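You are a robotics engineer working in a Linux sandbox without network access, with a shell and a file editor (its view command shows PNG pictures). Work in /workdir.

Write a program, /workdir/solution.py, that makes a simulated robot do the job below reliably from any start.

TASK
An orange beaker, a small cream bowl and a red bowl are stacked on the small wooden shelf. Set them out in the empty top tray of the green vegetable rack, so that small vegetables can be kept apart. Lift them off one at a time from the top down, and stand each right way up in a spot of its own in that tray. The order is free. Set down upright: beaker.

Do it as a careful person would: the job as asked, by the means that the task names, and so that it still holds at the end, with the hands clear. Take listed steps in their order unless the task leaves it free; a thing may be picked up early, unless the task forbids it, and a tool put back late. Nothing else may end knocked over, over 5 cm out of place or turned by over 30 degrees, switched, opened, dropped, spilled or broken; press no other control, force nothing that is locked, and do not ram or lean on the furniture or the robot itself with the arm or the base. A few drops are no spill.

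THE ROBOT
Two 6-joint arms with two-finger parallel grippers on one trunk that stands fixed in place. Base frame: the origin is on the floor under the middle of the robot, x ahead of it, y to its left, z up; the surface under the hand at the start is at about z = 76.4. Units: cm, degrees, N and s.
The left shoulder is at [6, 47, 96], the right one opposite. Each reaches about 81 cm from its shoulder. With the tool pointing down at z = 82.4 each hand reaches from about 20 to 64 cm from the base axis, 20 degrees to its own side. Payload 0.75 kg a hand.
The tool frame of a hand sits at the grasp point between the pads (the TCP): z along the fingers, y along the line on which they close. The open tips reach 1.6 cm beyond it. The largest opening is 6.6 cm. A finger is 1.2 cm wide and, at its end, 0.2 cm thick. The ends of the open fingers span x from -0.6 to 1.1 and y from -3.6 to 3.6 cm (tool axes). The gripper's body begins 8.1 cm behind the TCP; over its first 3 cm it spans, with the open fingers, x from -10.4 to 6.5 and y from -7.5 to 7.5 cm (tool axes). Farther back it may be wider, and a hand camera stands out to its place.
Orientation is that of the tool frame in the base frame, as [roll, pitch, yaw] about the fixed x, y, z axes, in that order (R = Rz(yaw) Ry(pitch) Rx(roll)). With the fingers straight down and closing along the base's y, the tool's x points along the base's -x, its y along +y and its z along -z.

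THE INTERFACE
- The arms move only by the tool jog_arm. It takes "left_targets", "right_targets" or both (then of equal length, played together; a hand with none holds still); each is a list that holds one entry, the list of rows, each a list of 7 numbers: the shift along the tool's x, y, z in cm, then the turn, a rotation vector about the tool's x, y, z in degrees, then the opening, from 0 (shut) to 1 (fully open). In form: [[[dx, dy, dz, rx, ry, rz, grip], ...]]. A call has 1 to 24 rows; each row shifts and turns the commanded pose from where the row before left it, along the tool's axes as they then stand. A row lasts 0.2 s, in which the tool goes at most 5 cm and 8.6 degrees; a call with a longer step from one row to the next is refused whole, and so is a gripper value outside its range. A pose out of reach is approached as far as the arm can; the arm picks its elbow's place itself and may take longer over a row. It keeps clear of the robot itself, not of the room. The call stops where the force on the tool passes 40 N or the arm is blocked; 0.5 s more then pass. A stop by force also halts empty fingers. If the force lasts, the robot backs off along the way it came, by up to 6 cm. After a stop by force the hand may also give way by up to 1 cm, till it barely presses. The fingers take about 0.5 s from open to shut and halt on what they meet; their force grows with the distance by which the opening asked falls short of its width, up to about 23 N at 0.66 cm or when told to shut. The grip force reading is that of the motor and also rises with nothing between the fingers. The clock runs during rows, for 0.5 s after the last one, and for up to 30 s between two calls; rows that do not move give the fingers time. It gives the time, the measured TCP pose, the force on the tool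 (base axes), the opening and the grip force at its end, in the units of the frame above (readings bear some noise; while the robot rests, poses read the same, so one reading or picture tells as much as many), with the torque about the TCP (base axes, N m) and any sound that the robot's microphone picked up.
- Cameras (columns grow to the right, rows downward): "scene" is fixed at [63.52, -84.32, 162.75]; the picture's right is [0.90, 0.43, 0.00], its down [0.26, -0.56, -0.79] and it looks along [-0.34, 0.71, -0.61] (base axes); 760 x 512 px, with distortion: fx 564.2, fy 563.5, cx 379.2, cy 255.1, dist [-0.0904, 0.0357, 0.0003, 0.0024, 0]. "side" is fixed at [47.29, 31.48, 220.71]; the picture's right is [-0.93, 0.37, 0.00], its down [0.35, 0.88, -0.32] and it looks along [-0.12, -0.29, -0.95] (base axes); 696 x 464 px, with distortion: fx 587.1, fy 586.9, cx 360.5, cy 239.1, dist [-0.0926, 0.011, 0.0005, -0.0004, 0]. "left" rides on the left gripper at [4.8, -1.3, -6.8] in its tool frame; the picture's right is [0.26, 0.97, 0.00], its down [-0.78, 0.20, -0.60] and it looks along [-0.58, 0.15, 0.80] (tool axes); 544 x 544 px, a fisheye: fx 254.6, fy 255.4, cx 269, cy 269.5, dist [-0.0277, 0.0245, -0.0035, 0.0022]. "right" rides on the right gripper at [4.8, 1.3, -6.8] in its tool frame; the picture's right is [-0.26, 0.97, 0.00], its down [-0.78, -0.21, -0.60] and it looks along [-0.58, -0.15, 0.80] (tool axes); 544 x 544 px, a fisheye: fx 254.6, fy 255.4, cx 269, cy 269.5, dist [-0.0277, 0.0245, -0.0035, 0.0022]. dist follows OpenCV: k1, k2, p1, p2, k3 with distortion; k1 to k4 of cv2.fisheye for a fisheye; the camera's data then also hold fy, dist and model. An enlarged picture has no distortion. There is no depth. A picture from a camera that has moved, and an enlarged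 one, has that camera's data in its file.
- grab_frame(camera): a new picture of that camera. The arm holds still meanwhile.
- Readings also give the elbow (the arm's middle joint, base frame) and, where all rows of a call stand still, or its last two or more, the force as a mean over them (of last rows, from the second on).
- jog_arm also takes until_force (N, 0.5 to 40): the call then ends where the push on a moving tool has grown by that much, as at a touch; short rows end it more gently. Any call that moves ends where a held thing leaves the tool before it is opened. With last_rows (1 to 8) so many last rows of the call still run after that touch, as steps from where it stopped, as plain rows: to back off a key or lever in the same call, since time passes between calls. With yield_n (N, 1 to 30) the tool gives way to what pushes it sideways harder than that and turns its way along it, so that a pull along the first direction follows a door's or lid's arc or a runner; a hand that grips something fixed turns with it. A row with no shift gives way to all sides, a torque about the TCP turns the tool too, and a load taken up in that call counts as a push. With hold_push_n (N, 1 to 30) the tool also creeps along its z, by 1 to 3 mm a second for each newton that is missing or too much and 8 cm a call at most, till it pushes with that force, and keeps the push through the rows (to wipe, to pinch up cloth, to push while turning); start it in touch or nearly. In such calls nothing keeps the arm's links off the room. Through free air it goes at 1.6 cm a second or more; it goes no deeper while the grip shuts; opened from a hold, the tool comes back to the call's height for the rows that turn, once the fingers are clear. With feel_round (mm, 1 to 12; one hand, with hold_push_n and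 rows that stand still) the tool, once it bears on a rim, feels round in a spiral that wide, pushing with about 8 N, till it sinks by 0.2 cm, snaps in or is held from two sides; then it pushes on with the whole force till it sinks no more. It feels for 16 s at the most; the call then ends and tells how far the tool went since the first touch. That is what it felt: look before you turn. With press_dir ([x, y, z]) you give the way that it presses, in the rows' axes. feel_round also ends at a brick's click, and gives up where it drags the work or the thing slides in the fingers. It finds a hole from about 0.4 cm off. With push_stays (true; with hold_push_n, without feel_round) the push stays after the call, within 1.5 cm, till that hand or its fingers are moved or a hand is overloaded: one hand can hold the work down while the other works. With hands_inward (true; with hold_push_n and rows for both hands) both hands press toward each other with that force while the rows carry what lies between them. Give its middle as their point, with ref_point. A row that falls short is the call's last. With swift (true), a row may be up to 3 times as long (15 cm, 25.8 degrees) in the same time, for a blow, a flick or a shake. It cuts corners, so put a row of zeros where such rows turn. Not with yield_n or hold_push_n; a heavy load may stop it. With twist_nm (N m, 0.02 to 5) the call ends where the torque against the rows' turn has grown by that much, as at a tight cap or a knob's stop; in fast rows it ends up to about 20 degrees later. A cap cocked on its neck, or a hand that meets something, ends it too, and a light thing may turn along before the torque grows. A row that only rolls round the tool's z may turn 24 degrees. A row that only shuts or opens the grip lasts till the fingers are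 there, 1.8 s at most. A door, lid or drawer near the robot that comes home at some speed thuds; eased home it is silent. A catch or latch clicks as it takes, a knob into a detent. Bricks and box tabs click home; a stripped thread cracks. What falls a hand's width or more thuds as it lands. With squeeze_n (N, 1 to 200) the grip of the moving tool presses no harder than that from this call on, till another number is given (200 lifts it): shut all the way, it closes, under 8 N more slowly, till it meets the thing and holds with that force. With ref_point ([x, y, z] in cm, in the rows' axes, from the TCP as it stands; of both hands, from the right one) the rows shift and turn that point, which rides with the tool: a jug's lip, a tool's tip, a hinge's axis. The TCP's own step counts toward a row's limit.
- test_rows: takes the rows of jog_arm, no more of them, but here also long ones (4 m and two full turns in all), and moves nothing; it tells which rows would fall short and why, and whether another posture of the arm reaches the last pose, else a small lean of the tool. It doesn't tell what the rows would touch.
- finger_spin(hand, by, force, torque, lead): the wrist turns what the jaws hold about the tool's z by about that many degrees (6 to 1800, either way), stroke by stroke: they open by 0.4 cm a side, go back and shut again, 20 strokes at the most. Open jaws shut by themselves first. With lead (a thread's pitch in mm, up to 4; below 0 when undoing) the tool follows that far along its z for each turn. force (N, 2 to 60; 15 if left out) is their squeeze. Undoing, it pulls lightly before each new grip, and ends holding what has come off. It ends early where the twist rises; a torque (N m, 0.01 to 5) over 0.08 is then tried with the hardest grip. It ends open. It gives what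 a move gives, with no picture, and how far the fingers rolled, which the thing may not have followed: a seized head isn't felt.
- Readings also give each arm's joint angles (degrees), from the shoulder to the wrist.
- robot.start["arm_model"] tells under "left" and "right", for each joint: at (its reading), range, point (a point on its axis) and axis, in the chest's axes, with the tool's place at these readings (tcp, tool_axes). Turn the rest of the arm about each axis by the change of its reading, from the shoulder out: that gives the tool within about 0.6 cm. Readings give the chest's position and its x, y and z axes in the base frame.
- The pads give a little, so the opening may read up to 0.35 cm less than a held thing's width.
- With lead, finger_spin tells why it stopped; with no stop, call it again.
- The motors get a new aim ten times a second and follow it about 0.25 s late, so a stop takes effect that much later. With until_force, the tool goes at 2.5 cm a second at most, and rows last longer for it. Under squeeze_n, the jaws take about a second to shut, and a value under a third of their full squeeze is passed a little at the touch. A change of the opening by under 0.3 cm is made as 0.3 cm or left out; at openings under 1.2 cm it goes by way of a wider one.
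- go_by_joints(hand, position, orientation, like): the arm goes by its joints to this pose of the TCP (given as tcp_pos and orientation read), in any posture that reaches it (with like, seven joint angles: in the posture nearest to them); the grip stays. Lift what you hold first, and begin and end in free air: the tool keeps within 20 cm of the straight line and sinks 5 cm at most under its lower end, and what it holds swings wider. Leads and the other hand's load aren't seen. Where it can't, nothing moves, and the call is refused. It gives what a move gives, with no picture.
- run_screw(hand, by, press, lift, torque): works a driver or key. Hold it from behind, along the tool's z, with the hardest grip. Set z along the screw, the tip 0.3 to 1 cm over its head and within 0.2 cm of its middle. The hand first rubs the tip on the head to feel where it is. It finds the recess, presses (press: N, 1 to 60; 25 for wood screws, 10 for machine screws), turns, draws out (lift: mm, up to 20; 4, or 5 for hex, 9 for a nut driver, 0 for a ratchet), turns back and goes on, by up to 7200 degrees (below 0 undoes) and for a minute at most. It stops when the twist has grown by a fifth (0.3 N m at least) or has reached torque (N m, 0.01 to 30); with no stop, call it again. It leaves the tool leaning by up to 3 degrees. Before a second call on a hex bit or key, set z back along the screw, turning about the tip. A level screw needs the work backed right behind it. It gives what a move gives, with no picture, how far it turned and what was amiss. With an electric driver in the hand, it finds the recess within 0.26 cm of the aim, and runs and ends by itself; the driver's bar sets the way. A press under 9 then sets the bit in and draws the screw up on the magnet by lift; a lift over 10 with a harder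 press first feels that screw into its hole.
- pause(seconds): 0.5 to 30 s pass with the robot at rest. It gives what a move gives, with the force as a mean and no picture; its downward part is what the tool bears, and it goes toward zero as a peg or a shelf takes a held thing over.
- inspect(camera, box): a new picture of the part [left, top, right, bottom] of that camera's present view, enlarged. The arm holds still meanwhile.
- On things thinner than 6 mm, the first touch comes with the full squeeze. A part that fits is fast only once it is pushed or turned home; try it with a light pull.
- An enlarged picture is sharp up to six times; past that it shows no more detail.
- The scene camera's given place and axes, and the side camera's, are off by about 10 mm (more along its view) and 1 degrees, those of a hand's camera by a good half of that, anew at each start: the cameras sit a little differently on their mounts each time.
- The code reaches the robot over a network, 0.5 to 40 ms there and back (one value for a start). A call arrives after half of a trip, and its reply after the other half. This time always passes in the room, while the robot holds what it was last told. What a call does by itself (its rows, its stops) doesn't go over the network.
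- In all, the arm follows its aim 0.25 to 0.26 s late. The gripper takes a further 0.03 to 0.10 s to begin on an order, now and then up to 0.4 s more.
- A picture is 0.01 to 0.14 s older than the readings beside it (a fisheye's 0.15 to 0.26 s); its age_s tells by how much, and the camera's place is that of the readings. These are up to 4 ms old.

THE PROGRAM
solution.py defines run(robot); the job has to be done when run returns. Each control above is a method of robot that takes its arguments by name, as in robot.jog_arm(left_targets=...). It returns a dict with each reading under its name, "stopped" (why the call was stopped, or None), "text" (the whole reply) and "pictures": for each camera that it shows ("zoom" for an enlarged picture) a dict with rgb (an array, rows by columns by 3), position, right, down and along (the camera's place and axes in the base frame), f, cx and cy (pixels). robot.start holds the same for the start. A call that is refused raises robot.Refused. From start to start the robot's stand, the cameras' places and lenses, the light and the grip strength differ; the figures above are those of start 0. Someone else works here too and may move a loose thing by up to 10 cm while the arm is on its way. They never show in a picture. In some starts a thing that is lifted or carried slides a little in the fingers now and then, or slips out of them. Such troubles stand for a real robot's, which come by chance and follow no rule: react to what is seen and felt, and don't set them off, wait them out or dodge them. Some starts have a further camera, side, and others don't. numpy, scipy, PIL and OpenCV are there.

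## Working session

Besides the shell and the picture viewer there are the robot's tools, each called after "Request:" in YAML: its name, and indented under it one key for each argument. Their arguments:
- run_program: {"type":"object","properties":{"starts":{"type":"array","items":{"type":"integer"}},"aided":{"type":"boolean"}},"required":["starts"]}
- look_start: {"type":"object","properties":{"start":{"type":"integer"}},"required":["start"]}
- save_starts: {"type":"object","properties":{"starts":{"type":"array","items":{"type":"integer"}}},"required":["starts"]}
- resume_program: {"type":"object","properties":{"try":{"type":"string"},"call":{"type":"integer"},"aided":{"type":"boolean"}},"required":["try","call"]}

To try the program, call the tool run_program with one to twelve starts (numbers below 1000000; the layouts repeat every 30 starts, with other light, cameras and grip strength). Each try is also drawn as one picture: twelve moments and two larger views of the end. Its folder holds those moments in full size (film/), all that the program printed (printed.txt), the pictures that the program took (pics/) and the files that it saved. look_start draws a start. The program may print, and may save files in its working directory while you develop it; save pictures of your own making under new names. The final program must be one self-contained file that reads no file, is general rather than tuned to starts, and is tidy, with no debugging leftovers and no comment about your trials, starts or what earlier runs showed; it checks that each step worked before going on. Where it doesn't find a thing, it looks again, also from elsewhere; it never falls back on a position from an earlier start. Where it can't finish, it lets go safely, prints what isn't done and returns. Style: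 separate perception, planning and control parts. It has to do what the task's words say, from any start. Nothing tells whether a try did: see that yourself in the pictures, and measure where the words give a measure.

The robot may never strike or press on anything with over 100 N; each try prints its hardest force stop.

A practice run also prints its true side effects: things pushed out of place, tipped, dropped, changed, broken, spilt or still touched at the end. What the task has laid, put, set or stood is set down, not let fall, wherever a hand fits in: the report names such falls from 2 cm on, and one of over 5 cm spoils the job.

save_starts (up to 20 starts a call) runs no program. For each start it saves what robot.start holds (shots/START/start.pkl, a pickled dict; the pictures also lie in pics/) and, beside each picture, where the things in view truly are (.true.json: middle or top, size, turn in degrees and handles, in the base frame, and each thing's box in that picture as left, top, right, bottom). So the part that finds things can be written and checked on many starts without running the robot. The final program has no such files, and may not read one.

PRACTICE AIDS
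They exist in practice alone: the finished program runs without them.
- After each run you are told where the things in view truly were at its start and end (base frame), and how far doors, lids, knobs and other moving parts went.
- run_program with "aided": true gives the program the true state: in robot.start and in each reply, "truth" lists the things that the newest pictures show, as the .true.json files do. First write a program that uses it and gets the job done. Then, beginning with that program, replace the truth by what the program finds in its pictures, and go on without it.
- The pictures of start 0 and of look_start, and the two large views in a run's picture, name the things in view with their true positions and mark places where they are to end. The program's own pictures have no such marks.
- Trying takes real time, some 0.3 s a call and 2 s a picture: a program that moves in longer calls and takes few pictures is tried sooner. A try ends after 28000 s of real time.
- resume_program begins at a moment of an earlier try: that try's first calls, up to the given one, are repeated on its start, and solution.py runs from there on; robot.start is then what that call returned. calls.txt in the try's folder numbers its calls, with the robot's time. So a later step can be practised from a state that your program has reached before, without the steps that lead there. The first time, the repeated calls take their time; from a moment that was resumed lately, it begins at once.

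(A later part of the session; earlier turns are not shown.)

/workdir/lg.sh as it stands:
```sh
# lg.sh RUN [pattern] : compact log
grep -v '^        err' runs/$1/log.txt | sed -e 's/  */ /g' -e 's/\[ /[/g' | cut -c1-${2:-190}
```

```bash
cd /workdir && sh lg.sh 026_start62 175 | awk '/fell short/{c=1} c' | grep -v 'grab_frame' | cut -c1-175 | awk '/Done/{exit} {print}' | head -110
```

```text
PRINT Trouble: the left hand fell short of its aim
 RIM beaker [37.99 15.42 104. ] tilt 38.2 sup 0.88 ext 0.38 pinch [0.38 -0.13 -1.06] [0.19 0.1 -0.98] true [38.3 18.6 100.2] tilt 40
 TRAY [41.52 -26.33 76.6 ] 90.0 [-1.29 2.79 0. ] 109.6
PUT (array([35.51, -8.33, 86.6 ]), 0.64)
 #23 t36 left rows 24 p [34.3 -0.71 97.62] gap 0.35 gf 29.6 F [-8.2 16. -2.9] 
 #24 t38 left rows 6 p [34.48 -4.42 93.11] gap 0.35 gf 29.5 F [-12.9 25.6 -4.7] 
 RIM beaker [35. -7.67 94.08] tilt 1.1 sup 0.94 ext 0.40 pinch [0.46 -0.15 -1.01] [0.19 0.1 -0.98] true [35.3 -7.7 88.5] tilt 3
 TRAY [41.21 -26.02 76.73] 89.2 [1.25 -0.59 0. ] 20.8
 #26 t40 left rows 7 p [34.82 -4.7 88.36] gap 0.35 gf 30.1 F [3.5 -7. 4.1] 
 RIM beaker [35.35 -7.89 89.36] tilt 0.3 sup 0.90 ext 0.38 pinch [0.46 -0.13 -0.97] [0.19 0.09 -0.98] true [35.7 -8. 83.8] tilt 3
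 #28 t41 left rows 1 p [34.8 -4.69 88.08] gap 0.35 gf 30.1 F [2.5 -6.7 3.8] 
 #29 t41 left rows 1 p [34.81 -4.62 87.83] gap 0.35 gf 29.6 F [2.6 -7.5 4.9] 
 #30 t42 left rows 1 p [34.87 -4.71 87.8 ] gap 0.35 gf 30.3 F [2. -5.3 4.5] 
 #31 t43 left rows 1 p [34.85 -4.68 87.54] gap 0.35 gf 30.4 F [2.5 -4.8 6.1] 
 #32 t44 left rows 1 p [34.88 -4.71 87.31] gap 0.35 gf 29.8 F [1.7 -4.4 5.7] 
 #33 t44 left rows 1 p [34.88 -4.67 86.93] gap 0.35 gf 30.3 F [0.5 -2.3 4.7] 
 #34 t45 left rows 1 p [34.88 -4.69 86.68] gap 0.35 gf 29.6 F [2.1 -3.4 5.4] 
 #35 t46 left rows 1 p [34.86 -4.68 86.35] gap 0.35 gf 30.2 F [1.8 -4.2 4.5] 
 #36 t46 left rows 1 p [34.86 -4.68 86.07] gap 0.35 gf 29.9 F [1.9 -4.3 4.9] 
 #37 t47 left rows 1 p [34.89 -4.73 86.03] gap 0.35 gf 29.6 F [2.9 -6.2 8.3] 
 #38 t48 left rows 1 p [35.02 -4.77 85.98] gap 0.35 gf 29.8 F [5.2 -11.6 11.8] 
 #39 t48 left rows 1 p [35.03 -4.76 85.97] gap 0.35 gf 29.8 F [4. -7.8 8.3] 
 RIM beaker [35.57 -7.92 87.03] tilt 0.9 sup 0.94 ext 0.40 pinch [0.47 -0.13 -1. ] [0.21 0.09 -0.97] true [35.9 -8.1 81.5] tilt 2
 #41 t50 left rows 3 p [35.02 -4.75 85.81] gap 2.15 gf 0.0 F [6.7 -15.4 2.7] 
 RIM beaker [35.85 -7.96 86.96] tilt 1.7 sup 0.83 ext 0.54 pinch [0.47 -0.03 -1.13] [0.23 0.11 -0.97] true [36. -8.1 81.4] tilt 0
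 #43 t53 left rows 9 p [34.95 -4.38 90.55] gap 2.15 gf 0.0 F [-0.5 1. -8.1] 
 RIM beaker [35.72 -8.1 87. ] tilt 0.9 sup 0.99 ext 0.75 pinch [0.5 -0.06 3.73] [0.21 0.09 -0.97] true [36. -8.1 81.4] tilt 0
 #45 t58 left rows 23 p [16.73 26.28 116.39] gap 6.61 gf 0.0 F [5. -8.3 5.5] 
 TRAY [41.56 -26.38 76.59] 90.0 [-1.35 2.77 0. ] 105.6
 RIM beaker [35.72 -8.16 86.21] tilt 1.2 sup 1.00 ext 1.00 pinch [6.89 14.5 22.69] [-0.14 0.02 -0.99] true [36. -8.1 81.4] tilt 0
 RIM cream bowl NONE [39.0, 18.0, 90.0]
 RIM red bowl NONE [39.0, 18.0, 89.5]
 #47 t63 left rows 16 p [38.74 17.36 111.22] gap 6.61 gf 0.1 F [2.9 -4.1 7.4] 
 RIM cream bowl [38.76 17.42 92.76] tilt 2.5 sup 1.00 ext 1.00 pinch [2.84 -4.96 18.65] [0.04 -0.02 -1. ] true [39. 18. 90.] tilt 0
 RIM red bowl [38.82 17.48 92.83] tilt 2.8 sup 1.00 ext 1.00 pinch [1.62 -6.88 18.67] [0.04 -0.03 -1. ] true [39. 18. 89.5] tilt 0
PLAN beaker Grip(hand='right', azimuth=210, lean=0)
 #49 t67 left rows 16 p [16.92 26.23 115.8 ] gap 6.61 gf 0.0 F [6.5 -9.2 8.4] 
 #50 t72 right rows 23 p [32.46 -9.41 92.18] gap 2.2 gf 0.0 F [-8.6 -14.9 -0.4] 
 RIM beaker [35.8 -7.98 86.53] tilt 57.4 sup 1.00 ext 0.82 pinch [0.15 -0.6 8.27] [0.59 0.57 -0.57] true [36. -8.1 81.4] tilt 0
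 #52 t78 right rows 24 p [31.87 -10.51 87.44] gap 2.2 gf 0.0 F [1.1 3.5 5.8] right hand out of reach, approached as far as the arm can: row 24 (row 24: joint 6 at its end (1 i
 #53 t80 right rows 6 p [31.99 -10.56 87.53] gap 2.2 gf 0.1 F [-1.8 0.2 5.4] 
 RIM beaker NONE [36.0, -8.1, 81.4]
PRINT Trouble: the beaker is not where it was
 #55 t81 right rows 3 p [31.99 -10.57 87.5 ] gap 2.2 gf 0.1 F [-1.6 0.2 5.6] 
 #56 t83 right rows 8 p [32.58 -10.39 92.64] gap 2.2 gf 0.0 F [-0.2 -1.1 -10.5] 
 #57 t89 right rows 24 p [41.08 -21.64 109.26] gap 6.55 gf 0.0 F [-17.6 -13.8 -12. ] 
 #58 t90 right rows 3 p [42. -22.6 110.89] gap 6.55 gf 0.0 F [-20.8 -14.5 -15. ] 
 #59 t91 right rows 4 p [43.18 -21.48 111.49] gap 6.55 gf 0.0 F [17.2 12.9 11.3] stopped in row 2 (right hand): the force on the tool passed its limit at 40 N (the readings ar
PRINT Trouble: stopped in row 2 (right hand): the force on the tool passed its limit at 40 N (the readings are from after the stop); the commanded pose is now the measured one
 #60 t92 right rows 3 p [43.15 -21.53 111.41] gap 6.55 gf 0.1 F [17.1 12.9 12.5] 
 #61 t93 right rows 7 p [43.56 -21.37 112.32] gap 6.55 gf 0.0 F [10. 8. 7.9] stopped in row 3 (right hand): the force on the tool passed its limit at 40 N (the readings are fr
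PRINT Trouble: stopped in row 3 (right hand): the force on the tool passed its limit at 40 N (the readings are from after the stop); the commanded pose is now the measured one
 #62 t94 right rows 3 p [43.56 -21.37 112.3 ] gap 6.55 gf 0.1 F [10. 6.9 7.5] 
 #63 t95 right rows 7 p [43.96 -21.08 112.24] gap 6.55 gf 0.1 F [21.3 16.2 14.4] stopped in row 3 (right hand): the force on the tool passed its limit at 40 N (the readings ar
PRINT Trouble: stopped in row 3 (right hand): the force on the tool passed its limit at 40 N (the readings are from after the stop); the commanded pose is now the measured one
 #64 t96 right rows 3 p [43.96 -21.08 112.19] gap 6.55 gf 0.1 F [21.4 15.3 14.9] 
 #65 t98 right rows 7 p [44.53 -20.78 112.91] gap 6.55 gf 0.0 F [18.6 13.9 13.3] stopped in row 3 (right hand): the force on the tool passed its limit at 40 N (the readings ar
PRINT Trouble: stopped in row 3 (right hand): the force on the tool passed its limit at 40 N (the readings are from after the stop); the commanded pose is now the measured one
 #66 t99 right rows 3 p [44.49 -20.79 112.81] gap 6.55 gf 0.2 F [18.8 14.3 13.8] 
 #67 t100 right rows 7 p [45.03 -20.47 114.02] gap 6.55 gf 0.0 F [15.1 11.4 12. ] stopped in row 3 (right hand): the force on the tool passed its limit at 40 N (the readings a
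PRINT Trouble: stopped in row 3 (right hand): the force on the tool passed its limit at 40 N (the readings are from after the stop); the commanded pose is now the measured one
 #68 t101 right rows 3 p [45.03 -20.46 113.97] gap 6.55 gf 0.1 F [15.3 11.1 11.3] 
 #69 t102 right rows 7 p [45.97 -19.83 114.42] gap 6.55 gf 0.1 F [19.1 13.6 11.4] stopped in row 3 (right hand): the force on the tool passed its limit at 40 N (the readings a
PRINT Trouble: stopped in row 3 (right hand): the force on the tool passed its limit at 40 N (the readings are from after the stop); the commanded pose is now the measured one
 #70 t103 right rows 3 p [45.95 -19.86 114.31] gap 6.55 gf 0.1 F [19.3 15.7 11.9] 
 #71 t105 right rows 7 p [44.88 -20.75 118.42] gap 6.55 gf 0.1 F [-1.2 -2.5 -31.1] 
 #72 t106 right rows 5 p [40.51 -26.41 110.06] gap 6.55 gf 0.1 F [16.5 11.9 8.6] 
 TRAY [40.91 -26.69 75.44] 89.8 [-0.2 1.06 0. ] 108.8
 RIM beaker [34.96 -8.75 85.09] tilt 2.1 sup 1.00 ext 1.00 pinch [6.8 14.67 24.19] [-0.13 0.02 -0.99] true [35.8 -8.3 81.4] tilt 0
 RIM cream bowl NONE [39.0, 18.0, 90.0]
 RIM red bowl NONE [39.0, 18.0, 89.5]
 #74 t111 left rows 16 p [38.62 17.2 110.88] gap 6.61 gf 0.1 F [2.3 -4. 7.9] 
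 RIM cream bowl [38.72 17.4 92.85] tilt 2.5 sup 1.00 ext 1.00 pinch [-0.94 -5.4 18.11] [0.04 -0.02 -1. ] true [39. 18. 90.] tilt 0
 RIM red bowl [38.77 17.46 92.93] tilt 2.5 sup 1.00 ext 1.00 pinch [-3.3 -5.92 18.09] [0.03 -0.04 -1. ] true [39. 18. 89.5] tilt 0
PLAN beaker Grip(hand='right', azimuth=150, lean=0)
 #76 t115 left rows 16 p [17.05 26.19 115.84] gap 6.61 gf 0.0 F [6. -8.7 7.3] 
 #77 t118 right rows 13 p [32.29 -6.62 92.31] gap 2.17 gf 0.0 F [-9.2 -15.6 -1.2] 
 RIM beaker [35.53 -7.46 86.72] tilt 1.1 sup 0.98 ext 0.79 pinch [0.66 0.53 5.61] [-0.01 -0.08 -1. ] true [35.8 -8.3 81.4] tilt 0
 #79 t120 right rows 5 p [32.51 -5.24 89.75] gap 2.17 gf 0.1 F [-9. -16.4 -0.5] 
 RIM beaker [35.42 -7.54 86.66] tilt 1.7 sup 0.99 ext 0.76 pinch [0.42 0.1 3.12] [0.01 -0.07 -1. ] true [35.8 -8.3 81.4] tilt 0
 #81 t121 right rows 2 p [32.3 -5.3 89.76] gap 2.17 gf 0.2 F [-8.2 -13.8 -1.9] 
 #82 t123 right rows 6 p [32.51 -5.36 87.82] gap 2.17 gf 0.0 F [1.5 4.2 6.1] 
 #83 t125 right rows 6 p [32.67 -5.54 85.62] gap 2.17 gf 0.1 F [1.5 4.5 6.4] 
 RIM beaker [35.23 -7.59 86.61] tilt 1.1 sup 1.00 ext 0.63 pinch [0.46 0.2 -0.94] [0.01 -0.07 -1. ] true [35.8 -8.3 81.4] tilt 0
 #85 t126 right rows 3 p [32.71 -5.58 85.59] gap 0.32 gf 29.6 F [0.2 1.1 8.4] 
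 RIM beaker [35.21 -7.81 86.58] tilt 3.1 sup 0.94 ext 0.42 pinch [0.42 0.16 -0.93] [0.04 -0.06 -1. ] true [35.8 -8.5 81.4] tilt 0
 #87 t127 right rows 4 p [32.62 -5.88 86.27] gap 0.32 gf 29.7 F [-4.9 -8.2 -6.3] 
 RIM beaker [35.13 -8.12 87.32] tilt 1.7 sup 1.00 ext 0.43 pinch [0.43 0.17 -0.99] [0.05 -0.07 -1. ] true [35.6 -8.9 82.1] tilt 1
 #89 t129 right rows 3 p [32.58 -6.01 86.82] gap 0.32 gf 29.7 F [-0.7 -1.9 -9.3] 
 RIM beaker [35.1 -8.22 87.84] tilt 0.8 sup 1.00 ext 0.43 pinch [0.42 0.17 -0.97] [0.04 -0.07 -1. ] true [35.5 -9.1 82.7] tilt 2
PUT (array([40.84, -46.19, 85.44]), 0.98)
 #91 t134 right rows 21 p [38.1 -43.7 87.79] gap 0.2 gf 30.1 F [15.3 2.7 -3.4] 
 RIM beaker [40.71 -45.9 88.55] tilt 2.9 sup 0.98 ext 0.39 pinch [0.41 0.14 -0.74] [-0.04 -0.06 -1. ] true [40.5 -45.9 83.3] tilt 3
 TRAY [41.14 -26.11 76.1 ] 91.0 [1.62 3.66 0. ] 50.4
 #93 t135 right rows 3 p [38.64 -43.29 88.18] gap 0.2 gf 30.5 F [0. 0.3 -8.8] 
 RIM beaker [41.23 -45.51 88.89] tilt 0.7 sup 0.98 ext 0.39 pinch [0.41 0.13 -0.73] [-0.04 -0.06 -1. ] true [41.2 -45.2 83.7] tilt 3
 #95 t136 right rows 1 p [38.83 -43.27 88.23] gap 0.2 gf 30.5 F [-1.1 0.1 -5.7] 
 #96 t137 right rows 1 p [39.05 -43.24 88.26] gap 0.2 gf 30.6 F [4.1 1.3 -1.7] 
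 #97 t138 right rows 1 p [39.22 -43.25 88.27] gap 0.2 gf 30.7 F [4.6 1.3 0.8] 
 #98 t138 right rows 1 p [39.43 -43.23 88.27] gap 0.2 gf 30.2 F [2.6 1.7 6. ] 
 #99 t139 right rows 1 p [39.5 -43.24 88.24] gap 0.2 gf 30.1 F [2.3 0.7 6.5] 
 #100 t140 right rows 1 p [39.55 -43.28 87.96] gap 0.2 gf 29.8 F [2.1 1.5 6.8] 
 #101 t140 right rows 1 p [39.58 -43.27 87.66] gap 0.2 gf 30.3 F [1.8 -0.5 6.5] 
 #102 t141 right rows 1 p [39.62 -43.28 87.31] gap 0.2 gf 30.4 F [1.8 -0.5 6.5] 
 #103 t142 right rows 1 p [39.59 -43.28 87.09] gap 0.2 gf 30.2 F [3.4 0.5 6.8] 
 #104 t142 right rows 1 p [39.68 -43.27 86.78] gap 0.2 gf 29.8 F [1.7 0.8 7. ] 
 #105 t143 right rows 1 p [39.6 -43.25 86.44] gap 0.2 gf 29.9 F [1.6 -0.3 6.7] 
 #106 t144 right rows 1 p [39.69 -43.26 86.21] gap 0.2 gf 30.1 F [2.8 0. 6.2] 
 #107 t145 right rows 1 p [39.65 -43.27 85.92] gap 0.2 gf 30.1 F [-1.1 -0.5 10.1] 
 #108 t145 right rows 1 p [39.76 -43.18 85.84] gap 0.2 gf 29.9 F [1.2 1.1 12.7] 
```

View /workdir/runs/026_start62/film.png

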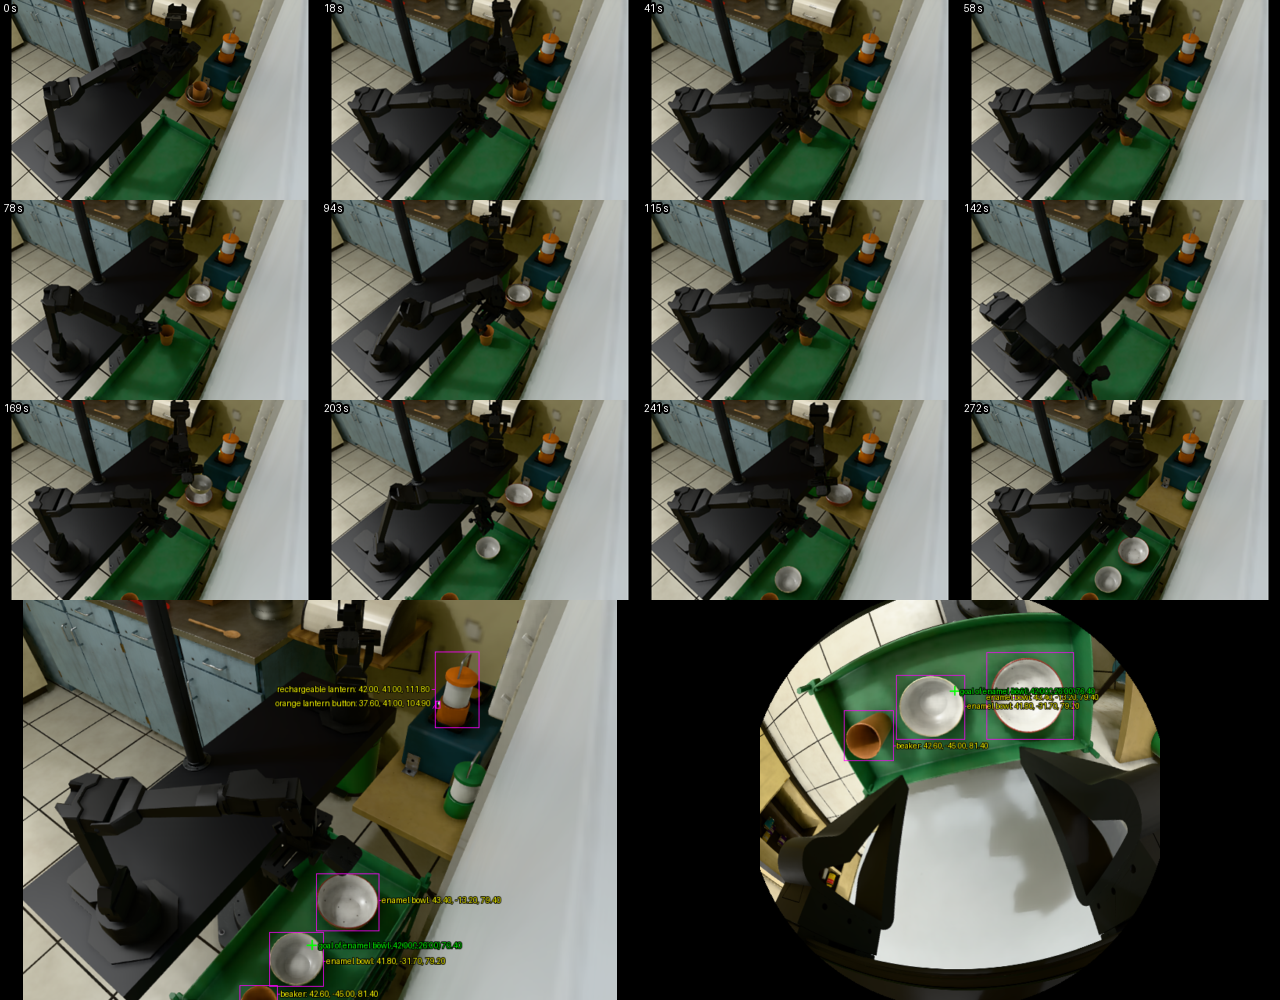

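```bash
cd /workdir && cat src/00_head.py src/10_perception.py
```

```text
"""Unstack a beaker and two bowls from a shelf and stand them apart in the top tray of a rack.

Perception fits the tray's outline and the vessels' rims to the pictures of the hand cameras. Planning picks a hand,
a pinch on the wall, a free spot and a route. Control moves the arms. The job ties these together and checks each
step. Where one hand can't bring a vessel to its spot, it stands it in the tray and the other moves it on.

Lengths are in cm and positions in the robot's base frame unless a name says otherwise.
"""
from copy import copy
from dataclasses import dataclass, replace
from itertools import product

import cv2
import numpy as np
from scipy.spatial.transform import Rotation

UP = np.array([0.0, 0.0, 1.0])
HANDS = ("left", "right")


# ======================================================================================
# What is known beforehand: the make of the things and of the robot
# ======================================================================================

@dataclass(frozen=True)
class Ware:
    """A round, open vessel. Colour features are weights on R, G and B."""
    name: str
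    radius: float        # to the middle of the rim's band
    half_band: float     # half the width of that band
    height: float
    stack_height: float  # of its rim over the shelf, as it stands in the stack
    foot_radius: float
    flare: float         # degrees between the wall under the rim and the axis
    bite: float          # how far under the rim the fingertips hold it
    inner_edge: tuple    # the feature that rises from the inside to the rim
    outer_edge: tuple    # the feature that rises from the outside to the rim


BEAKER = Ware("beaker", 3.52, 0.08, 10.0, 11.4, 2.85, 4.0, 2.6, (2.2, 0, 0), (3.0, -1.6, -0.7))
CREAM = Ware("cream bowl", 5.83, 0.11, 5.6, 6.2, 3.2, 12.0, 2.2, (4.5, 3.5, -7.6), (2.4, 0.6, -1.6))
RED = Ware("red bowl", 7.25, 0.11, 6.1, 6.1, 4.0, 12.0, 2.5, (1.5, -2.5, -0.5), (2.5, -2.5, 0))
TOP_DOWN = (BEAKER, CREAM, RED)

TRAY_HALF = np.array([27.2, 14.2])   # half the length and width of the walls' top
TRAY_WALL = 6.6                      # height of the walls over the tray's floor
TRAY_SIDE = 1.2                      # how much farther in their foot lies
TRAY_POST = 11.0                     # height of the corner posts over it
WORK_HEIGHT = 76.4                   # rough height of the surface in front of the robot

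SHOULDERS = {"left": np.array([6.0, 47.0, 96.0]), "right": np.array([6.0, -47.0, 96.0])}
UPPER_ARM, FOREARM, WRIST_TO_TCP = (5.95, 30.0), 30.0, 19.98
JOINT_RANGES = np.array([[-170, 170], [-100, 66], [30, 170], [-168, 168], [12, 122], [-168, 168]])
JOINT_PLAY = np.array([0.1, 0.9, 0.35, 0.1, 0.2, 0.05])    # degrees by which friction holds each joint back
ROBOT_PLATE = (20.0, 85.0)           # the front and the top of the plate that the arms stand on

CAMERA_PLACES = {"left": (4.8, -1.3, -6.8), "right": (4.8, 1.3, -6.8)}    # in the tool's axes
WARE_SIDE = {"left": 1, "right": -1}    # the side, along the tool's y, toward which the hand's camera looks
TIP_Z = 1.63                         # the fingertips, in the tool's axes
TIP_X = (-0.05, 0.92)
TIP_THICKNESS = 0.23
EDGE_SLOPES = (-0.36, 0.20)          # widening of a finger along x, per cm back from its tip
PAD_SLOPE, BACK_SLOPE = 0.10, 0.44   # the same for its inner and outer face, along y
LIP = 0.13                           # how far a pinched rim's band lies outward of the pads' middle


# ======================================================================================
# Settings
# ======================================================================================

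FULL_GAP = 6.6                       # openings of the fingers: fully open,
PINCH_GAP = 2.2                      # to go over a rim,
TIGHT_GAP = 1.35                     # to go in between two nested bowls,
EMPTY_GAP = 0.12                     # and below which nothing is held
LEAST_BITE = 0.9                     # a ware held less far under its rim is not lifted
LOOK_RISE = 7.0                      # from how far over a grip the hand has its close look
FREE_RISE = 3.0                      # how high a ware is held over what it is taken from or put on
UPRIGHT = 12.0                       # degrees of seen tilt up to which a ware counts as upright
HOMES = (-19.0, -4.5, 15.0)          # spots from the tray's middle toward the shelf, in the order of TOP_DOWN
ROUNDS = 12                          # how often the job may look round and go on

# Parts of the shelf that are left to other things. Each begins so far beyond the stack, seen from the rack,
# reaches so far in front of it, and rises so high.
KEEP_OUT = ((9.5, 10.0, 18.0), (15.0, 7.0, 37.0))


# ======================================================================================
# Geometry
# ======================================================================================

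def unit(v):
    v = np.asarray(v, float)
    return v / np.linalg.norm(v, axis=-1, keepdims=True)


def ramp(x, low, high):
    """0 up to low, 1 from high on, linear between."""
    return np.clip((x - low) / (high - low), 0.0, 1.0)


def turn(vector):
    """Matrix of a rotation vector in radians."""
    return Rotation.from_rotvec(vector).as_matrix()


def turn_vector(matrix):
    return Rotation.from_matrix(matrix).as_rotvec()


def turn_between(a, b):
    """The least rotation that takes direction a to direction b."""
    axis = np.cross(a, b)
    size = np.linalg.norm(axis)
    return np.eye(3) if size < 1e-9 else turn(axis / size * np.arctan2(size, a @ b))


def angle_between(a, b):
    return float(np.degrees(np.arccos(np.clip(unit(a) @ unit(b), -1.0, 1.0))))


def heading(degrees):
    """The horizontal direction at an angle from the x axis; bearing is its inverse."""
    return np.array([np.cos(np.radians(degrees)), np.sin(np.radians(degrees)), 0.0])


def bearing(v):
    return float(np.degrees(np.arctan2(v[1], v[0])))


def wrapped(degrees):
    return (degrees + 180.0) % 360.0 - 180.0


def flat(v):
    return np.array([v[0], v[1], 0.0])


def spokes(normal, count):
    """Unit vectors all round a normal; (..., 3) gives (..., count, 3)."""
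    normal = np.asarray(normal, float)
    helper = np.where(np.abs(normal[..., 1:2]) < 0.9, [0.0, 1.0, 0.0], [0.0, 0.0, 1.0])
    u = unit(np.cross(helper, normal))
    v = np.cross(normal, u)
    angles = np.linspace(0, 2 * np.pi, count, endpoint=False)[:, None]
    return np.cos(angles) * u[..., None, :] + np.sin(angles) * v[..., None, :]


@dataclass(frozen=True)
class Pose:
    """A position and a rotation matrix."""
    pos: np.ndarray
    rot: np.ndarray

    def apply(self, points):
        return np.asarray(points, float) @ self.rot.T + self.pos

    def local(self, points):
        return (np.asarray(points, float) - self.pos) @ self.rot

    def __matmul__(self, other):
        return Pose(self.apply(other.pos), self.rot @ other.rot)

    def inverse(self):
        return Pose(-self.rot.T @ self.pos, self.rot.T)

    def shifted(self, by):
        return Pose(self.pos + by, self.rot)

    def turned(self, matrix, about=None):
        """Turned in the base's axes about a point (its own origin if none is given)."""
        about = self.pos if about is None else about
        return Pose(about + matrix @ (self.pos - about), matrix @ self.rot)

    def toward(self, other, part):
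        swing = turn_vector(self.rot.T @ other.rot)
        return Pose(self.pos + part * (other.pos - self.pos), self.rot @ turn(part * swing))

    def distance(self, other):
        """(cm, degrees) to another pose."""
        return (float(np.linalg.norm(other.pos - self.pos)),
                float(np.degrees(np.linalg.norm(turn_vector(self.rot.T @ other.rot)))))


NO_MOTION = Pose(np.zeros(3), np.eye(3))


def axes_from(z, y):
    """The rotation with a given z axis whose y axis lies nearest to a given direction."""
    z = unit(z)
    y = unit(y - z * (y @ z))
    return np.column_stack([np.cross(y, z), y, z])


@dataclass(frozen=True)
class Rim:
    """A ware's pose: the middle of its rim and its axis, which points out of the opening."""
    ware: Ware
    centre: np.ndarray
    axis: np.ndarray
    support: float = 0.0    # share of the rim in sight that shows a rim
    extent: float = 0.0     # share of the whole rim that does

    @property
    def tilt(self):
        return angle_between(self.axis, UP)

    @property
    def middle(self):
        return self.centre - self.ware.height / 2 * self.axis

    @property
    def bottom(self):
        """The height of the ware's lowest point."""
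        return float(ware_points(self)[:, 2].min())

    def steadied(self):
        """Taken as upright unless it clearly leans."""
        return self if self.tilt > UPRIGHT else replace(self, axis=UP)

    def moved(self, pose):
        return replace(self, centre=pose.apply(self.centre), axis=pose.rot @ self.axis)


def ware_points(rim):
    """Points round a ware's rim, belly and foot, in the axes in which the rim is given."""
    ware, ring = rim.ware, spokes(rim.axis, 16)
    belly = (2 * ware.radius + ware.foot_radius) / 3
    levels = ((0.0, ware.radius + ware.half_band), (0.65, belly), (1.0, ware.foot_radius))
    return np.concatenate([rim.centre - depth * ware.height * rim.axis + radius * ring for depth, radius in levels])


@dataclass(frozen=True)
class Tray:
    """The tray's pose: origin in the middle of its floor, x along its length, z up."""
    pose: Pose

    @property
    def floor(self):
        return float(self.pose.pos[2])

    def margin(self, point):
        """How far a point lies inside the walls, seen from above."""
        return np.min(TRAY_HALF - np.abs(self.pose.local(point)[..., :2]), axis=-1)


# ======================================================================================
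# Perception
# ======================================================================================

def camera_pose(picture):
    axes = np.column_stack([picture[key] for key in ("right", "down", "along")])
    return Pose(np.array(picture["position"], float), Rotation.from_matrix(axes).as_matrix())


def white_gains(rgb):
    """Factors on R, G and B that make a picture's light, nearly grey parts grey."""
    colours = rgb[::4, ::4].reshape(-1, 3) + 15.0
    hues = np.log(colours[(colours.min(axis=1) > 90) & (colours.max(axis=1) < 262)])
    hues -= hues.mean(axis=1, keepdims=True)
    cast = np.zeros(3)
    for tolerance in (0.25, 0.12, 0.08):
        greys = hues[np.linalg.norm(hues - cast, axis=1) < tolerance]
        cast = np.median(greys, axis=0) if len(greys) > 200 else cast
    return np.exp(-cast).astype(np.float32)


class View:
    """A picture with its camera: projection, rays and colours."""

    def __init__(self, picture, gains=None):
        self.rgb = picture["rgb"]
        gains = white_gains(self.rgb) if gains is None else gains
        self.smooth = cv2.GaussianBlur((self.rgb.astype(np.float32) + 15) * gains, (0, 0), 0.6)
        self.pose = camera_pose(picture)
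        self.focal = np.array([picture["f"], picture.get("fy", picture["f"])], float)
        self.middle = np.array([picture["cx"], picture["cy"]], float)
        self.model = picture.get("model")
        self.dist = picture.get("dist")
        self.clear = np.zeros(self.rgb.shape[:2], np.uint8)
        self.clear[2:-2, 2:-2] = 1
        if self.model == "fisheye":
            rows, columns = np.indices(self.clear.shape)
            reach = np.hypot(columns - self.middle[0], rows - self.middle[1])
            self.clear[reach > 1.08 * self.focal[0]] = 0

    def _bend(self, r2):
        if self.model == "fisheye":
            k = self.dist
            return 1 + r2 * (k[0] + r2 * (k[1] + r2 * (k[2] + r2 * k[3])))
        if self.model == "radial":
            r2 = np.minimum(r2, 1.0)
            return 1 + r2 * (self.dist[0] + r2 * (self.dist[1] + r2 * self.dist[4]))
        return np.ones_like(r2)

    def project(self, points, pose=None):
        local = (pose or self.pose).local(points)
        xy, z = local[..., :2], local[..., 2:]
        if self.model == "fisheye":
            off = np.linalg.norm(xy, axis=-1, keepdims=True) + 1e-9
            xy = xy * np.minimum(np.arctan2(off, z), 1.7) / off
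        else:
            xy = xy / np.maximum(z, 1e-3)
        return xy * self._bend(np.sum(xy ** 2, axis=-1, keepdims=True)) * self.focal + self.middle

    def rays(self, pixels):
        bent = (np.asarray(pixels, float) - self.middle) / self.focal
        xy = bent
        for _ in range(6):
            xy = bent / self._bend(np.sum(xy ** 2, axis=-1, keepdims=True))
        off = np.linalg.norm(xy, axis=-1, keepdims=True) + 1e-9
        angle = off if self.model == "fisheye" else np.arctan(off)
        return np.concatenate([xy / off * np.sin(angle), np.cos(angle)], axis=-1) @ self.pose.rot.T

    def colours(self, pixels):
        """R, G and B at any array of pixel positions."""
        listed = np.clip(pixels, -10, 1e4).reshape(-1, 2).astype(np.float32)
        padded = np.concatenate([listed, np.zeros((-len(listed) % 512, 2), np.float32)])
        values = cv2.remap(self.smooth, padded.reshape(-1, 512, 2), None, cv2.INTER_LINEAR,
                           borderMode=cv2.BORDER_REPLICATE)
        return values.reshape(-1, 3)[:len(listed)].reshape(*pixels.shape[:-1], 3)

    def shows(self, pixels):
        """Whether pixel positions lie in the picture and are not hidden."""
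        rows, columns = self.clear.shape
        u = np.clip(np.rint(pixels[..., 0]), 0, columns - 1).astype(int)
        v = np.clip(np.rint(pixels[..., 1]), 0, rows - 1).astype(int)
        return self.clear[v, u] > 0

    def hide(self, points):
        """Marks what lies behind the convex hull of some points as hidden."""
        points = points[self.pose.local(points)[:, 2] > 0.1]
        if len(points) >= 3:
            hull = cv2.convexHull(np.clip(self.project(points), -2e4, 2e4).astype(np.int32))
            cv2.fillConvexPoly(self.clear, hull, 0)
            cv2.polylines(self.clear, [hull], True, 0, 5)


def red_over_green(colours):
    return np.log(colours[..., 0] / colours[..., 1])


def green_over_blue(colours):
    return np.log(colours[..., 1] / colours[..., 2])


def rim_coloured(ware, colours):
    """From 0 to 1: how well colours suit a ware's rim."""
    a, b = red_over_green(colours), green_over_blue(colours)
    if ware is BEAKER:
        return ramp(a, 0.15, 0.28) * ramp(b, 0.12, 0.25)
    if ware is CREAM:
        pale = ramp(a, -0.25, -0.12) * (1 - ramp(a, 0.2, 0.3)) * (1 - ramp(b, 0.5, 0.7))
        return pale * (1 - ramp(a - b, 0.0, 0.08))
    return ramp(a, 0.1, 0.2) * ramp(a - b, -0.05, 0.05)


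def lining_coloured(ware, colours):
    """The same for its inside, which is orange in the beaker and white in the bowls."""
    a, b = red_over_green(colours), green_over_blue(colours)
    if ware is BEAKER:
        return ramp(a, 0.2, 0.3) * ramp(b, 0.15, 0.3)
< truncated lines 363-384 >
...weights, scale):
    """Robust Gauss-Newton fit of parameters (prior: 0 +- spread) to edge points in a picture."""
    x = np.array(start, float)
    for _ in range(4):
        pixels = predict(x)
        errors = np.sum((pixels - found) * normals, axis=1)
        slopes = np.stack([np.sum((predict(x + 1e-4 * step) - pixels) * normals, axis=1) / 1e-4
                           for step in np.eye(len(x))], axis=1)
        w = weights / (1 + (errors / scale) ** 2)
        x -= np.linalg.solve(slopes.T @ (slopes * w[:, None]) + np.diag(spread ** -2.0),
                             slopes.T @ (errors * w) + x / spread ** 2)
    return x, np.sum((predict(x) - found) * normals, axis=1)


# ---- The hand camera's place on its mount, from the outline of the fingers -------------

def finger_point(side, gap, back, edge, outer):
    """A point on one of a finger's long edges, so far back from its tip (tool axes)."""
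    y = TIP_THICKNESS + BACK_SLOPE * back if outer else PAD_SLOPE * back
    return np.array([TIP_X[edge] + EDGE_SLOPES[edge] * back, side * (gap / 2 + y), TIP_Z - back])


def finger_hull(side, gap):
    """Points round the wedge of a finger."""
    return np.array([finger_point(side, gap, back, edge, outer)
                     for back in np.linspace(0, 5.5, 12) for edge in (0, 1) for outer in (False, True)])


def finger_root(side, gap):
    """Points round the block behind it."""
    return np.array([[x, side * (gap / 2 + y), z] for x in np.linspace(-2.6, 3.0, 5)
                     for y in (0.55, 1.6, 2.7) for z in (-3.7, -5.0, -7.5)])


def finger_outline(gap):
    """Points on the fingers' outline as the hand camera sees it, with the way that it runs."""
    points, ways = [], []
    for side in (-1, 1):
        lines = [((0, 1, True), (3.0, 1, True), 14), ((0, 0, False), (0, 1, False), 4),
                 ((4.5, 0, False), (0, 0, False), 14)]
        for first, last, count in lines:
            a, b = finger_point(side, gap, *first), finger_point(side, gap, *last)
            points += [a + part * (b - a) for part in np.arange(1, count + 1) / (count + 1)]
            ways += [side * unit(b - a)] * count
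    return np.array(points), np.array(ways)


def fit_camera_mount(view, nominal, gap):
    """The camera's pose in the tool's axes, and the share of the fingers' outline that agrees with it."""
    points, ways = finger_outline(gap)

    def mount(x):
        return Pose(nominal.pos + x[:3], turn(x[3:]) @ nominal.rot)

    def light(pixels):
        return view.colours(pixels).max(axis=-1)

    def normals_for(pose):
        return across(view.project(points, pose), view.project(points + 0.01 * ways, pose))

    steps = np.arange(-2.1, 2.11, 0.15)
    shifts = np.stack(np.meshgrid(steps, steps[5:-5], steps), axis=-1).reshape(-1, 1, 3)
    pixels, normals = view.project(points[::2] - shifts, nominal), normals_for(nominal)[::2]
    contrast = np.log(light(pixels + 3.5 * normals) / light(pixels - 3.5 * normals))
    x = np.r_[shifts[np.clip(contrast, -0.3, 0.6).mean(axis=1).argmax(), 0], 0, 0, 0]
    spread = np.r_[np.full(3, 0.8), np.radians(np.full(3, 0.4))]
    for reach in (6, 3, 2):
        normals = normals_for(mount(x))
        found, strength = best_offsets(view.project(points, mount(x)), normals, reach,
                                       lambda p, n: light(p + 0.7 * n) - light(p - 0.7 * n))
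        x, errors = fit_edges(lambda x: view.project(points, mount(x)), x, spread, found, normals,
                              ramp(strength, 3, 10), reach / 3)
    return mount(x), float(np.mean((np.abs(errors) < 1) & (strength > 4)))


# ---- Rims ---------------------------------------------------------------------------------

def rim_evidence(view, ware, pixels, normals, half, slack=0.0):
    """How much the picture looks like the ware's rim at some pixels; normals point outward."""
    band, step = view.colours(pixels), 0.75 + 0.2 * half + slack

    def rise(side, feature):
        on, off = (view.colours(pixels + side * reach * normals) for reach in (half - step, half + step))
        return np.tanh((on - off) @ np.array(feature, np.float32) / band.max(axis=-1))

    lining = view.colours(pixels - (half + step + 1.0) * normals)
    suits = lining_coloured(ware, lining) * (0.4 + 0.6 * rim_coloured(ware, band))
    return suits * (rise(-1, ware.inner_edge) + rise(1, ware.outer_edge))


def band_across(pixels, outer):
    """Outward normals and half widths of a rim's band, from pixels round its middle and round its outer edge."""
    normals = across(np.roll(pixels, 1, axis=-2), np.roll(pixels, -1, axis=-2))
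    half = np.sum((outer - pixels) * normals, axis=-1, keepdims=True)
    return normals * np.where(half < 0, -1, 1), np.maximum(np.abs(half), 0.8)


def refine_rim(view, guess, axis_spread, reaches, pads=None):
    """Fits a rim to the picture from a guess, to which axis_spread (degrees) ties its axis.

    Given the pose of pads that hold the rim, it may slide and turn between them, but not leave them.
    """
    ware = guess.ware
    tilts, ring = spokes(guess.axis, 4)[:2], spokes(guess.axis, 120)
    frame = pads or Pose(guess.centre, np.eye(3))
    spread = np.r_[(1.0, 0.03, 1.0) if pads else (10.0, 10.0, 10.0), np.full(2, np.radians(axis_spread))]

    def motion(x):
        return NO_MOTION.turned(turn(x[3:] @ tilts), frame.pos).shifted(frame.rot @ x[:3])

    def predict(x, radius=ware.radius):
        return view.project(motion(x).apply(guess.centre + radius * ring))

    x = np.zeros(5)
    for reach in reaches:
        pixels = predict(x)
        normals, half = band_across(pixels, predict(x, ware.radius + ware.half_band))
        found, strength = best_offsets(pixels, normals, reach,
                                       lambda p, n: rim_evidence(view, ware, p, n, half[:, None]))
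        in_sight = view.shows(pixels)
        x, errors = fit_edges(predict, x, spread, found, normals,
                              in_sight * ramp(strength, 0.12, 0.45), max(reach / 3, 0.7))
    agrees = in_sight & (np.abs(errors) < np.maximum(1.0, 0.5 * half.ravel())) & (strength > 0.2)
    coloured = rim_coloured(ware, view.colours(found - 0.5 * normals))[agrees].sum() / max(agrees.sum(), 1)
    rim = guess.moved(motion(x))
    looked_into = ramp(unit(view.pose.pos - rim.centre) @ rim.axis, 0.15, 0.25)
    support = agrees.sum() / max(in_sight.sum(), 1) * ramp(coloured, 0.1, 0.35) * looked_into
    return replace(rim, support=float(support), extent=float(agrees.mean()))


def rim_pixels(view, ware):
    """Pixels that could lie on the ware's rim, with the outward direction at each."""
    light = view.smooth.max(axis=-1)
    pixels, outward = [], []
    for feature, sign in ((ware.inner_edge, 1), (ware.outer_edge, -1)):
        image = view.smooth @ np.array(feature, np.float32)
        dx, dy = (100 * cv2.Sobel(image, cv2.CV_32F, *order) / light for order in ((1, 0), (0, 1)))
        edges = cv2.Canny(dx.astype(np.int16), dy.astype(np.int16), 60, 130, L2gradient=True)
        v, u = np.nonzero((edges > 0) & (view.clear > 0))
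        rising = unit(np.stack([dx[v, u], dy[v, u]], axis=1) + 1e-9)
        pixels.append(np.stack([u, v], axis=1) + rising)
        outward.append(sign * rising)
    pixels, outward = np.concatenate(pixels), np.concatenate(outward)
    if len(pixels) == 0:
        return pixels, outward
    keep = rim_evidence(view, ware, pixels, outward, 1.0) * rim_coloured(ware, view.colours(pixels)) > 0.25
    return pixels[keep], outward[keep]


def propose_rims(view, ware, pixels, outward, axis, plausible, rng, trials=60000):
    """Middles of rims with a given axis that run through three of the pixels, the way they face.

    The pixels are cast on a plane across the axis, where a rim is a circle; points on it are complex numbers.
    """
    u, v = spokes(axis, 4)[:2]

    def on_plane(points):
        rays = view.rays(points)
        depth = np.maximum(-rays @ axis, 0.05)
        return (rays @ u + 1j * (rays @ v)) / depth

    points = on_plane(pixels)
    facing = on_plane(pixels + outward) - points
    along = on_plane(pixels + outward[:, ::-1] * [1, -1]) - points
    normal = 1j * along / np.abs(along)
    normal *= np.sign((normal.conj() * facing).real)

    def fits(index, middle):
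        spoke = points[index] - middle
        return (normal[index].conj() * spoke).real > 0.95 * np.abs(spoke)

    i, j = rng.integers(len(points), size=(2, trials))
    chord = points[j] - points[i]
    spread = normal[j] - normal[i]
    keep = (np.abs(spread) > 0.5) & ((chord.conj() * spread).real > 0.97 * np.abs(chord) * np.abs(spread))
    i, j = np.repeat(i[keep], 40), np.repeat(j[keep], 40)
    k = rng.integers(len(points), size=len(i))
    a, b = points[j] - points[i], points[k] - points[i]
    area = (a.conj() * b).imag
    keep = np.abs(area) > 0.2 * np.abs(a) * np.abs(b)
    i, j, k, a, b, area = i[keep], j[keep], k[keep], a[keep], b[keep], area[keep]
    middle = points[i] + (np.abs(a) ** 2 * b - np.abs(b) ** 2 * a) / (2j * area)
    keep = fits(i, middle) & fits(j, middle) & fits(k, middle)
    middle, size = middle[keep], np.abs(points[i] - middle)[keep]
    ways = middle.real[:, None] * u + middle.imag[:, None] * v - axis
    centres = view.pose.pos + ways * (ware.radius / size)[:, None]
    return centres[plausible(centres)][:1500]


def find_rim(view, ware, axes, plausible, axis_spread=8.0):
    """The best rim of a ware with its axis near one of those given and a plausible middle, or None."""
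    pixels, outward = rim_pixels(view, ware)
    if len(pixels) < 30:
        return None
    rng = np.random.default_rng(0)
    proposals = []
    for axis in axes:
        centres = propose_rims(view, ware, pixels, outward, axis, plausible, rng)
        if len(centres):
            ring, outer = (view.project(centres[:, None] + radius * spokes(axis, 40))
                           for radius in (ware.radius, ware.radius + ware.half_band))
            normals, half = band_across(ring, outer)
            evidence = rim_evidence(view, ware, ring, normals, half, 0.4) * view.shows(ring)
            scores = evidence.clip(0, 0.8).mean(axis=1)
            proposals += [(scores[n], Rim(ware, centres[n], axis)) for n in np.argsort(-scores)[:150]]
    tried, fitted = [], []
    for _, guess in sorted(proposals, key=lambda entry: -entry[0]):
        if len(tried) < 6 and all(np.linalg.norm(guess.centre - other) > 1.0 for other in tried):
            tried.append(guess.centre)
            fitted.append(refine_rim(view, guess, axis_spread, (8, 5, 3, 2)))
    fitted = [rim for rim in fitted if plausible(rim.centre)]
    return max(fitted, key=lambda rim: rim.extent * rim.support, default=None)


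def within(point, reach, rise):
    """A test for places no farther than reach from a point sideways, nor than rise in height."""
    def test(places):
        offsets = places - point
        return (np.linalg.norm(offsets[..., :2], axis=-1) < reach) & (np.abs(offsets[..., 2]) < rise)

    return test


def standing_in(tray, ware):
    """The same for the rim of a ware that stands on the tray's floor."""
    def test(places):
        return (tray.margin(places) > ware.radius - 2) & (np.abs(places[..., 2] - tray.floor - ware.height) < 3)

    return test


def convincing(rim):
    """Whether enough of a rim shows to count as a sighting."""
    return rim is not None and rim.support > 0.6 and rim.extent > 0.22


def plain(rim):
    """Whether so much of a rim shows that its place is beyond doubt."""
    return rim is not None and rim.support > 0.8 and rim.extent > 0.5


def best_of(rims):
    return max(filter(convincing, rims), key=lambda rim: rim.support ** 2 * rim.extent, default=None)


def sight_rim(view, guess, plausible, axis_spread=6.0):
    """A ware's rim at a plausible place, first looked for where it is expected; None if there is none."""
    rims = [refine_rim(view, guess, axis_spread, (10, 6, 3, 2))]
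    if rims[0].support < 0.85 or not convincing(rims[0]) or not plausible(rims[0].centre):
        rims.append(find_rim(view, guess.ware, [guess.axis], plausible, axis_spread))
    return best_of(rim for rim in rims if rim and plausible(rim.centre))


def sight_stack(view, wares, foot):
    """The rims of some wares, from the top down, near the foot of a stack.

    One that doesn't show under a ware that does is taken to be hidden by it.
    """
    rims = []
    for ware in wares:
        expected = foot + ware.stack_height * UP
        rim = sight_rim(view, Rim(ware, expected, UP), within(expected, 25.0, 6.0))
        if rim:
            view.hide(ware_points(rim))
            rims.append(rim)
        elif rims:
            above = rims[-1]
            rims.append(Rim(ware, above.centre + (ware.stack_height - above.ware.stack_height) * UP, UP))
    return rims


def sight_fallen(view, ware, ground):
    """The rim of a ware that leans or lies on its side near a point on the ground; None if there is none."""
    axes = [np.cos(tilt) * UP + np.sin(tilt) * spoke for tilt in np.radians([20, 40, 60, 80, 95])
            for spoke in spokes(UP, round(18 * np.sin(tilt)))]
    rim = find_rim(view, ware, axes, within(ground + 7.0 * UP, 25.0, 6.0), 12.0)
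    return rim if plain(rim) else None


def pinch_point(held):
    """Where a rim, given in the tool's axes, passes between the fingers."""
    ring = held.centre + held.ware.radius * spokes(held.axis, 180)
    return ring[np.argmin(np.hypot(ring[:, 0] - np.mean(TIP_X), ring[:, 1]) + 0.1 * np.abs(ring[:, 2]))]


def between_fingers(held, gap=0.0):
    """Whether a rim, given in the tool's axes, lies where fingers that stand so far open can pinch it."""
    _, y, z = pinch_point(held)
    return abs(y) < max(0.9, gap / 2 + 0.3) and -3.0 < z < TIP_Z


def sight_held(view, tool, held):
    """The rim of a held ware, in the tool's axes like the guess; None if it isn't seen between the fingers.

    Where the guess doesn't fit, the ware may have slid or swung between the pads.
    """
    def fitted(guess):
        pinch = pinch_point(guess)
        offset = np.array([0.0, -LIP * np.sign(guess.centre[1]) - pinch[1], 0.0])
        guess = replace(guess, centre=guess.centre + offset).moved(tool)
        pads = Pose(tool.apply(pinch + offset), tool.rot)
        return refine_rim(view, guess, 12.0, (10, 6, 3, 2), pads).moved(tool.inverse())

    def swung(x, y, z):
        return held.moved(NO_MOTION.turned(turn(np.radians([x, y, z])), pinch_point(held)))

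    rims = [fitted(held)]
    if rims[0].support < 0.85:
        found = find_rim(view, held.ware, [tool.rot @ held.axis], within(tool.apply(held.centre), 4.0, 4.0), 12.0)
        rims += [fitted(found.moved(tool.inverse()))] if found else []
    if not any(rim.support > 0.7 and convincing(rim) and between_fingers(rim) for rim in rims):
        rims += [fitted(swung(*angles)) for angles in product((-8, 0, 8), range(-24, 25, 8), range(-16, 17, 8))]
    return best_of(rim for rim in rims if between_fingers(rim))
```

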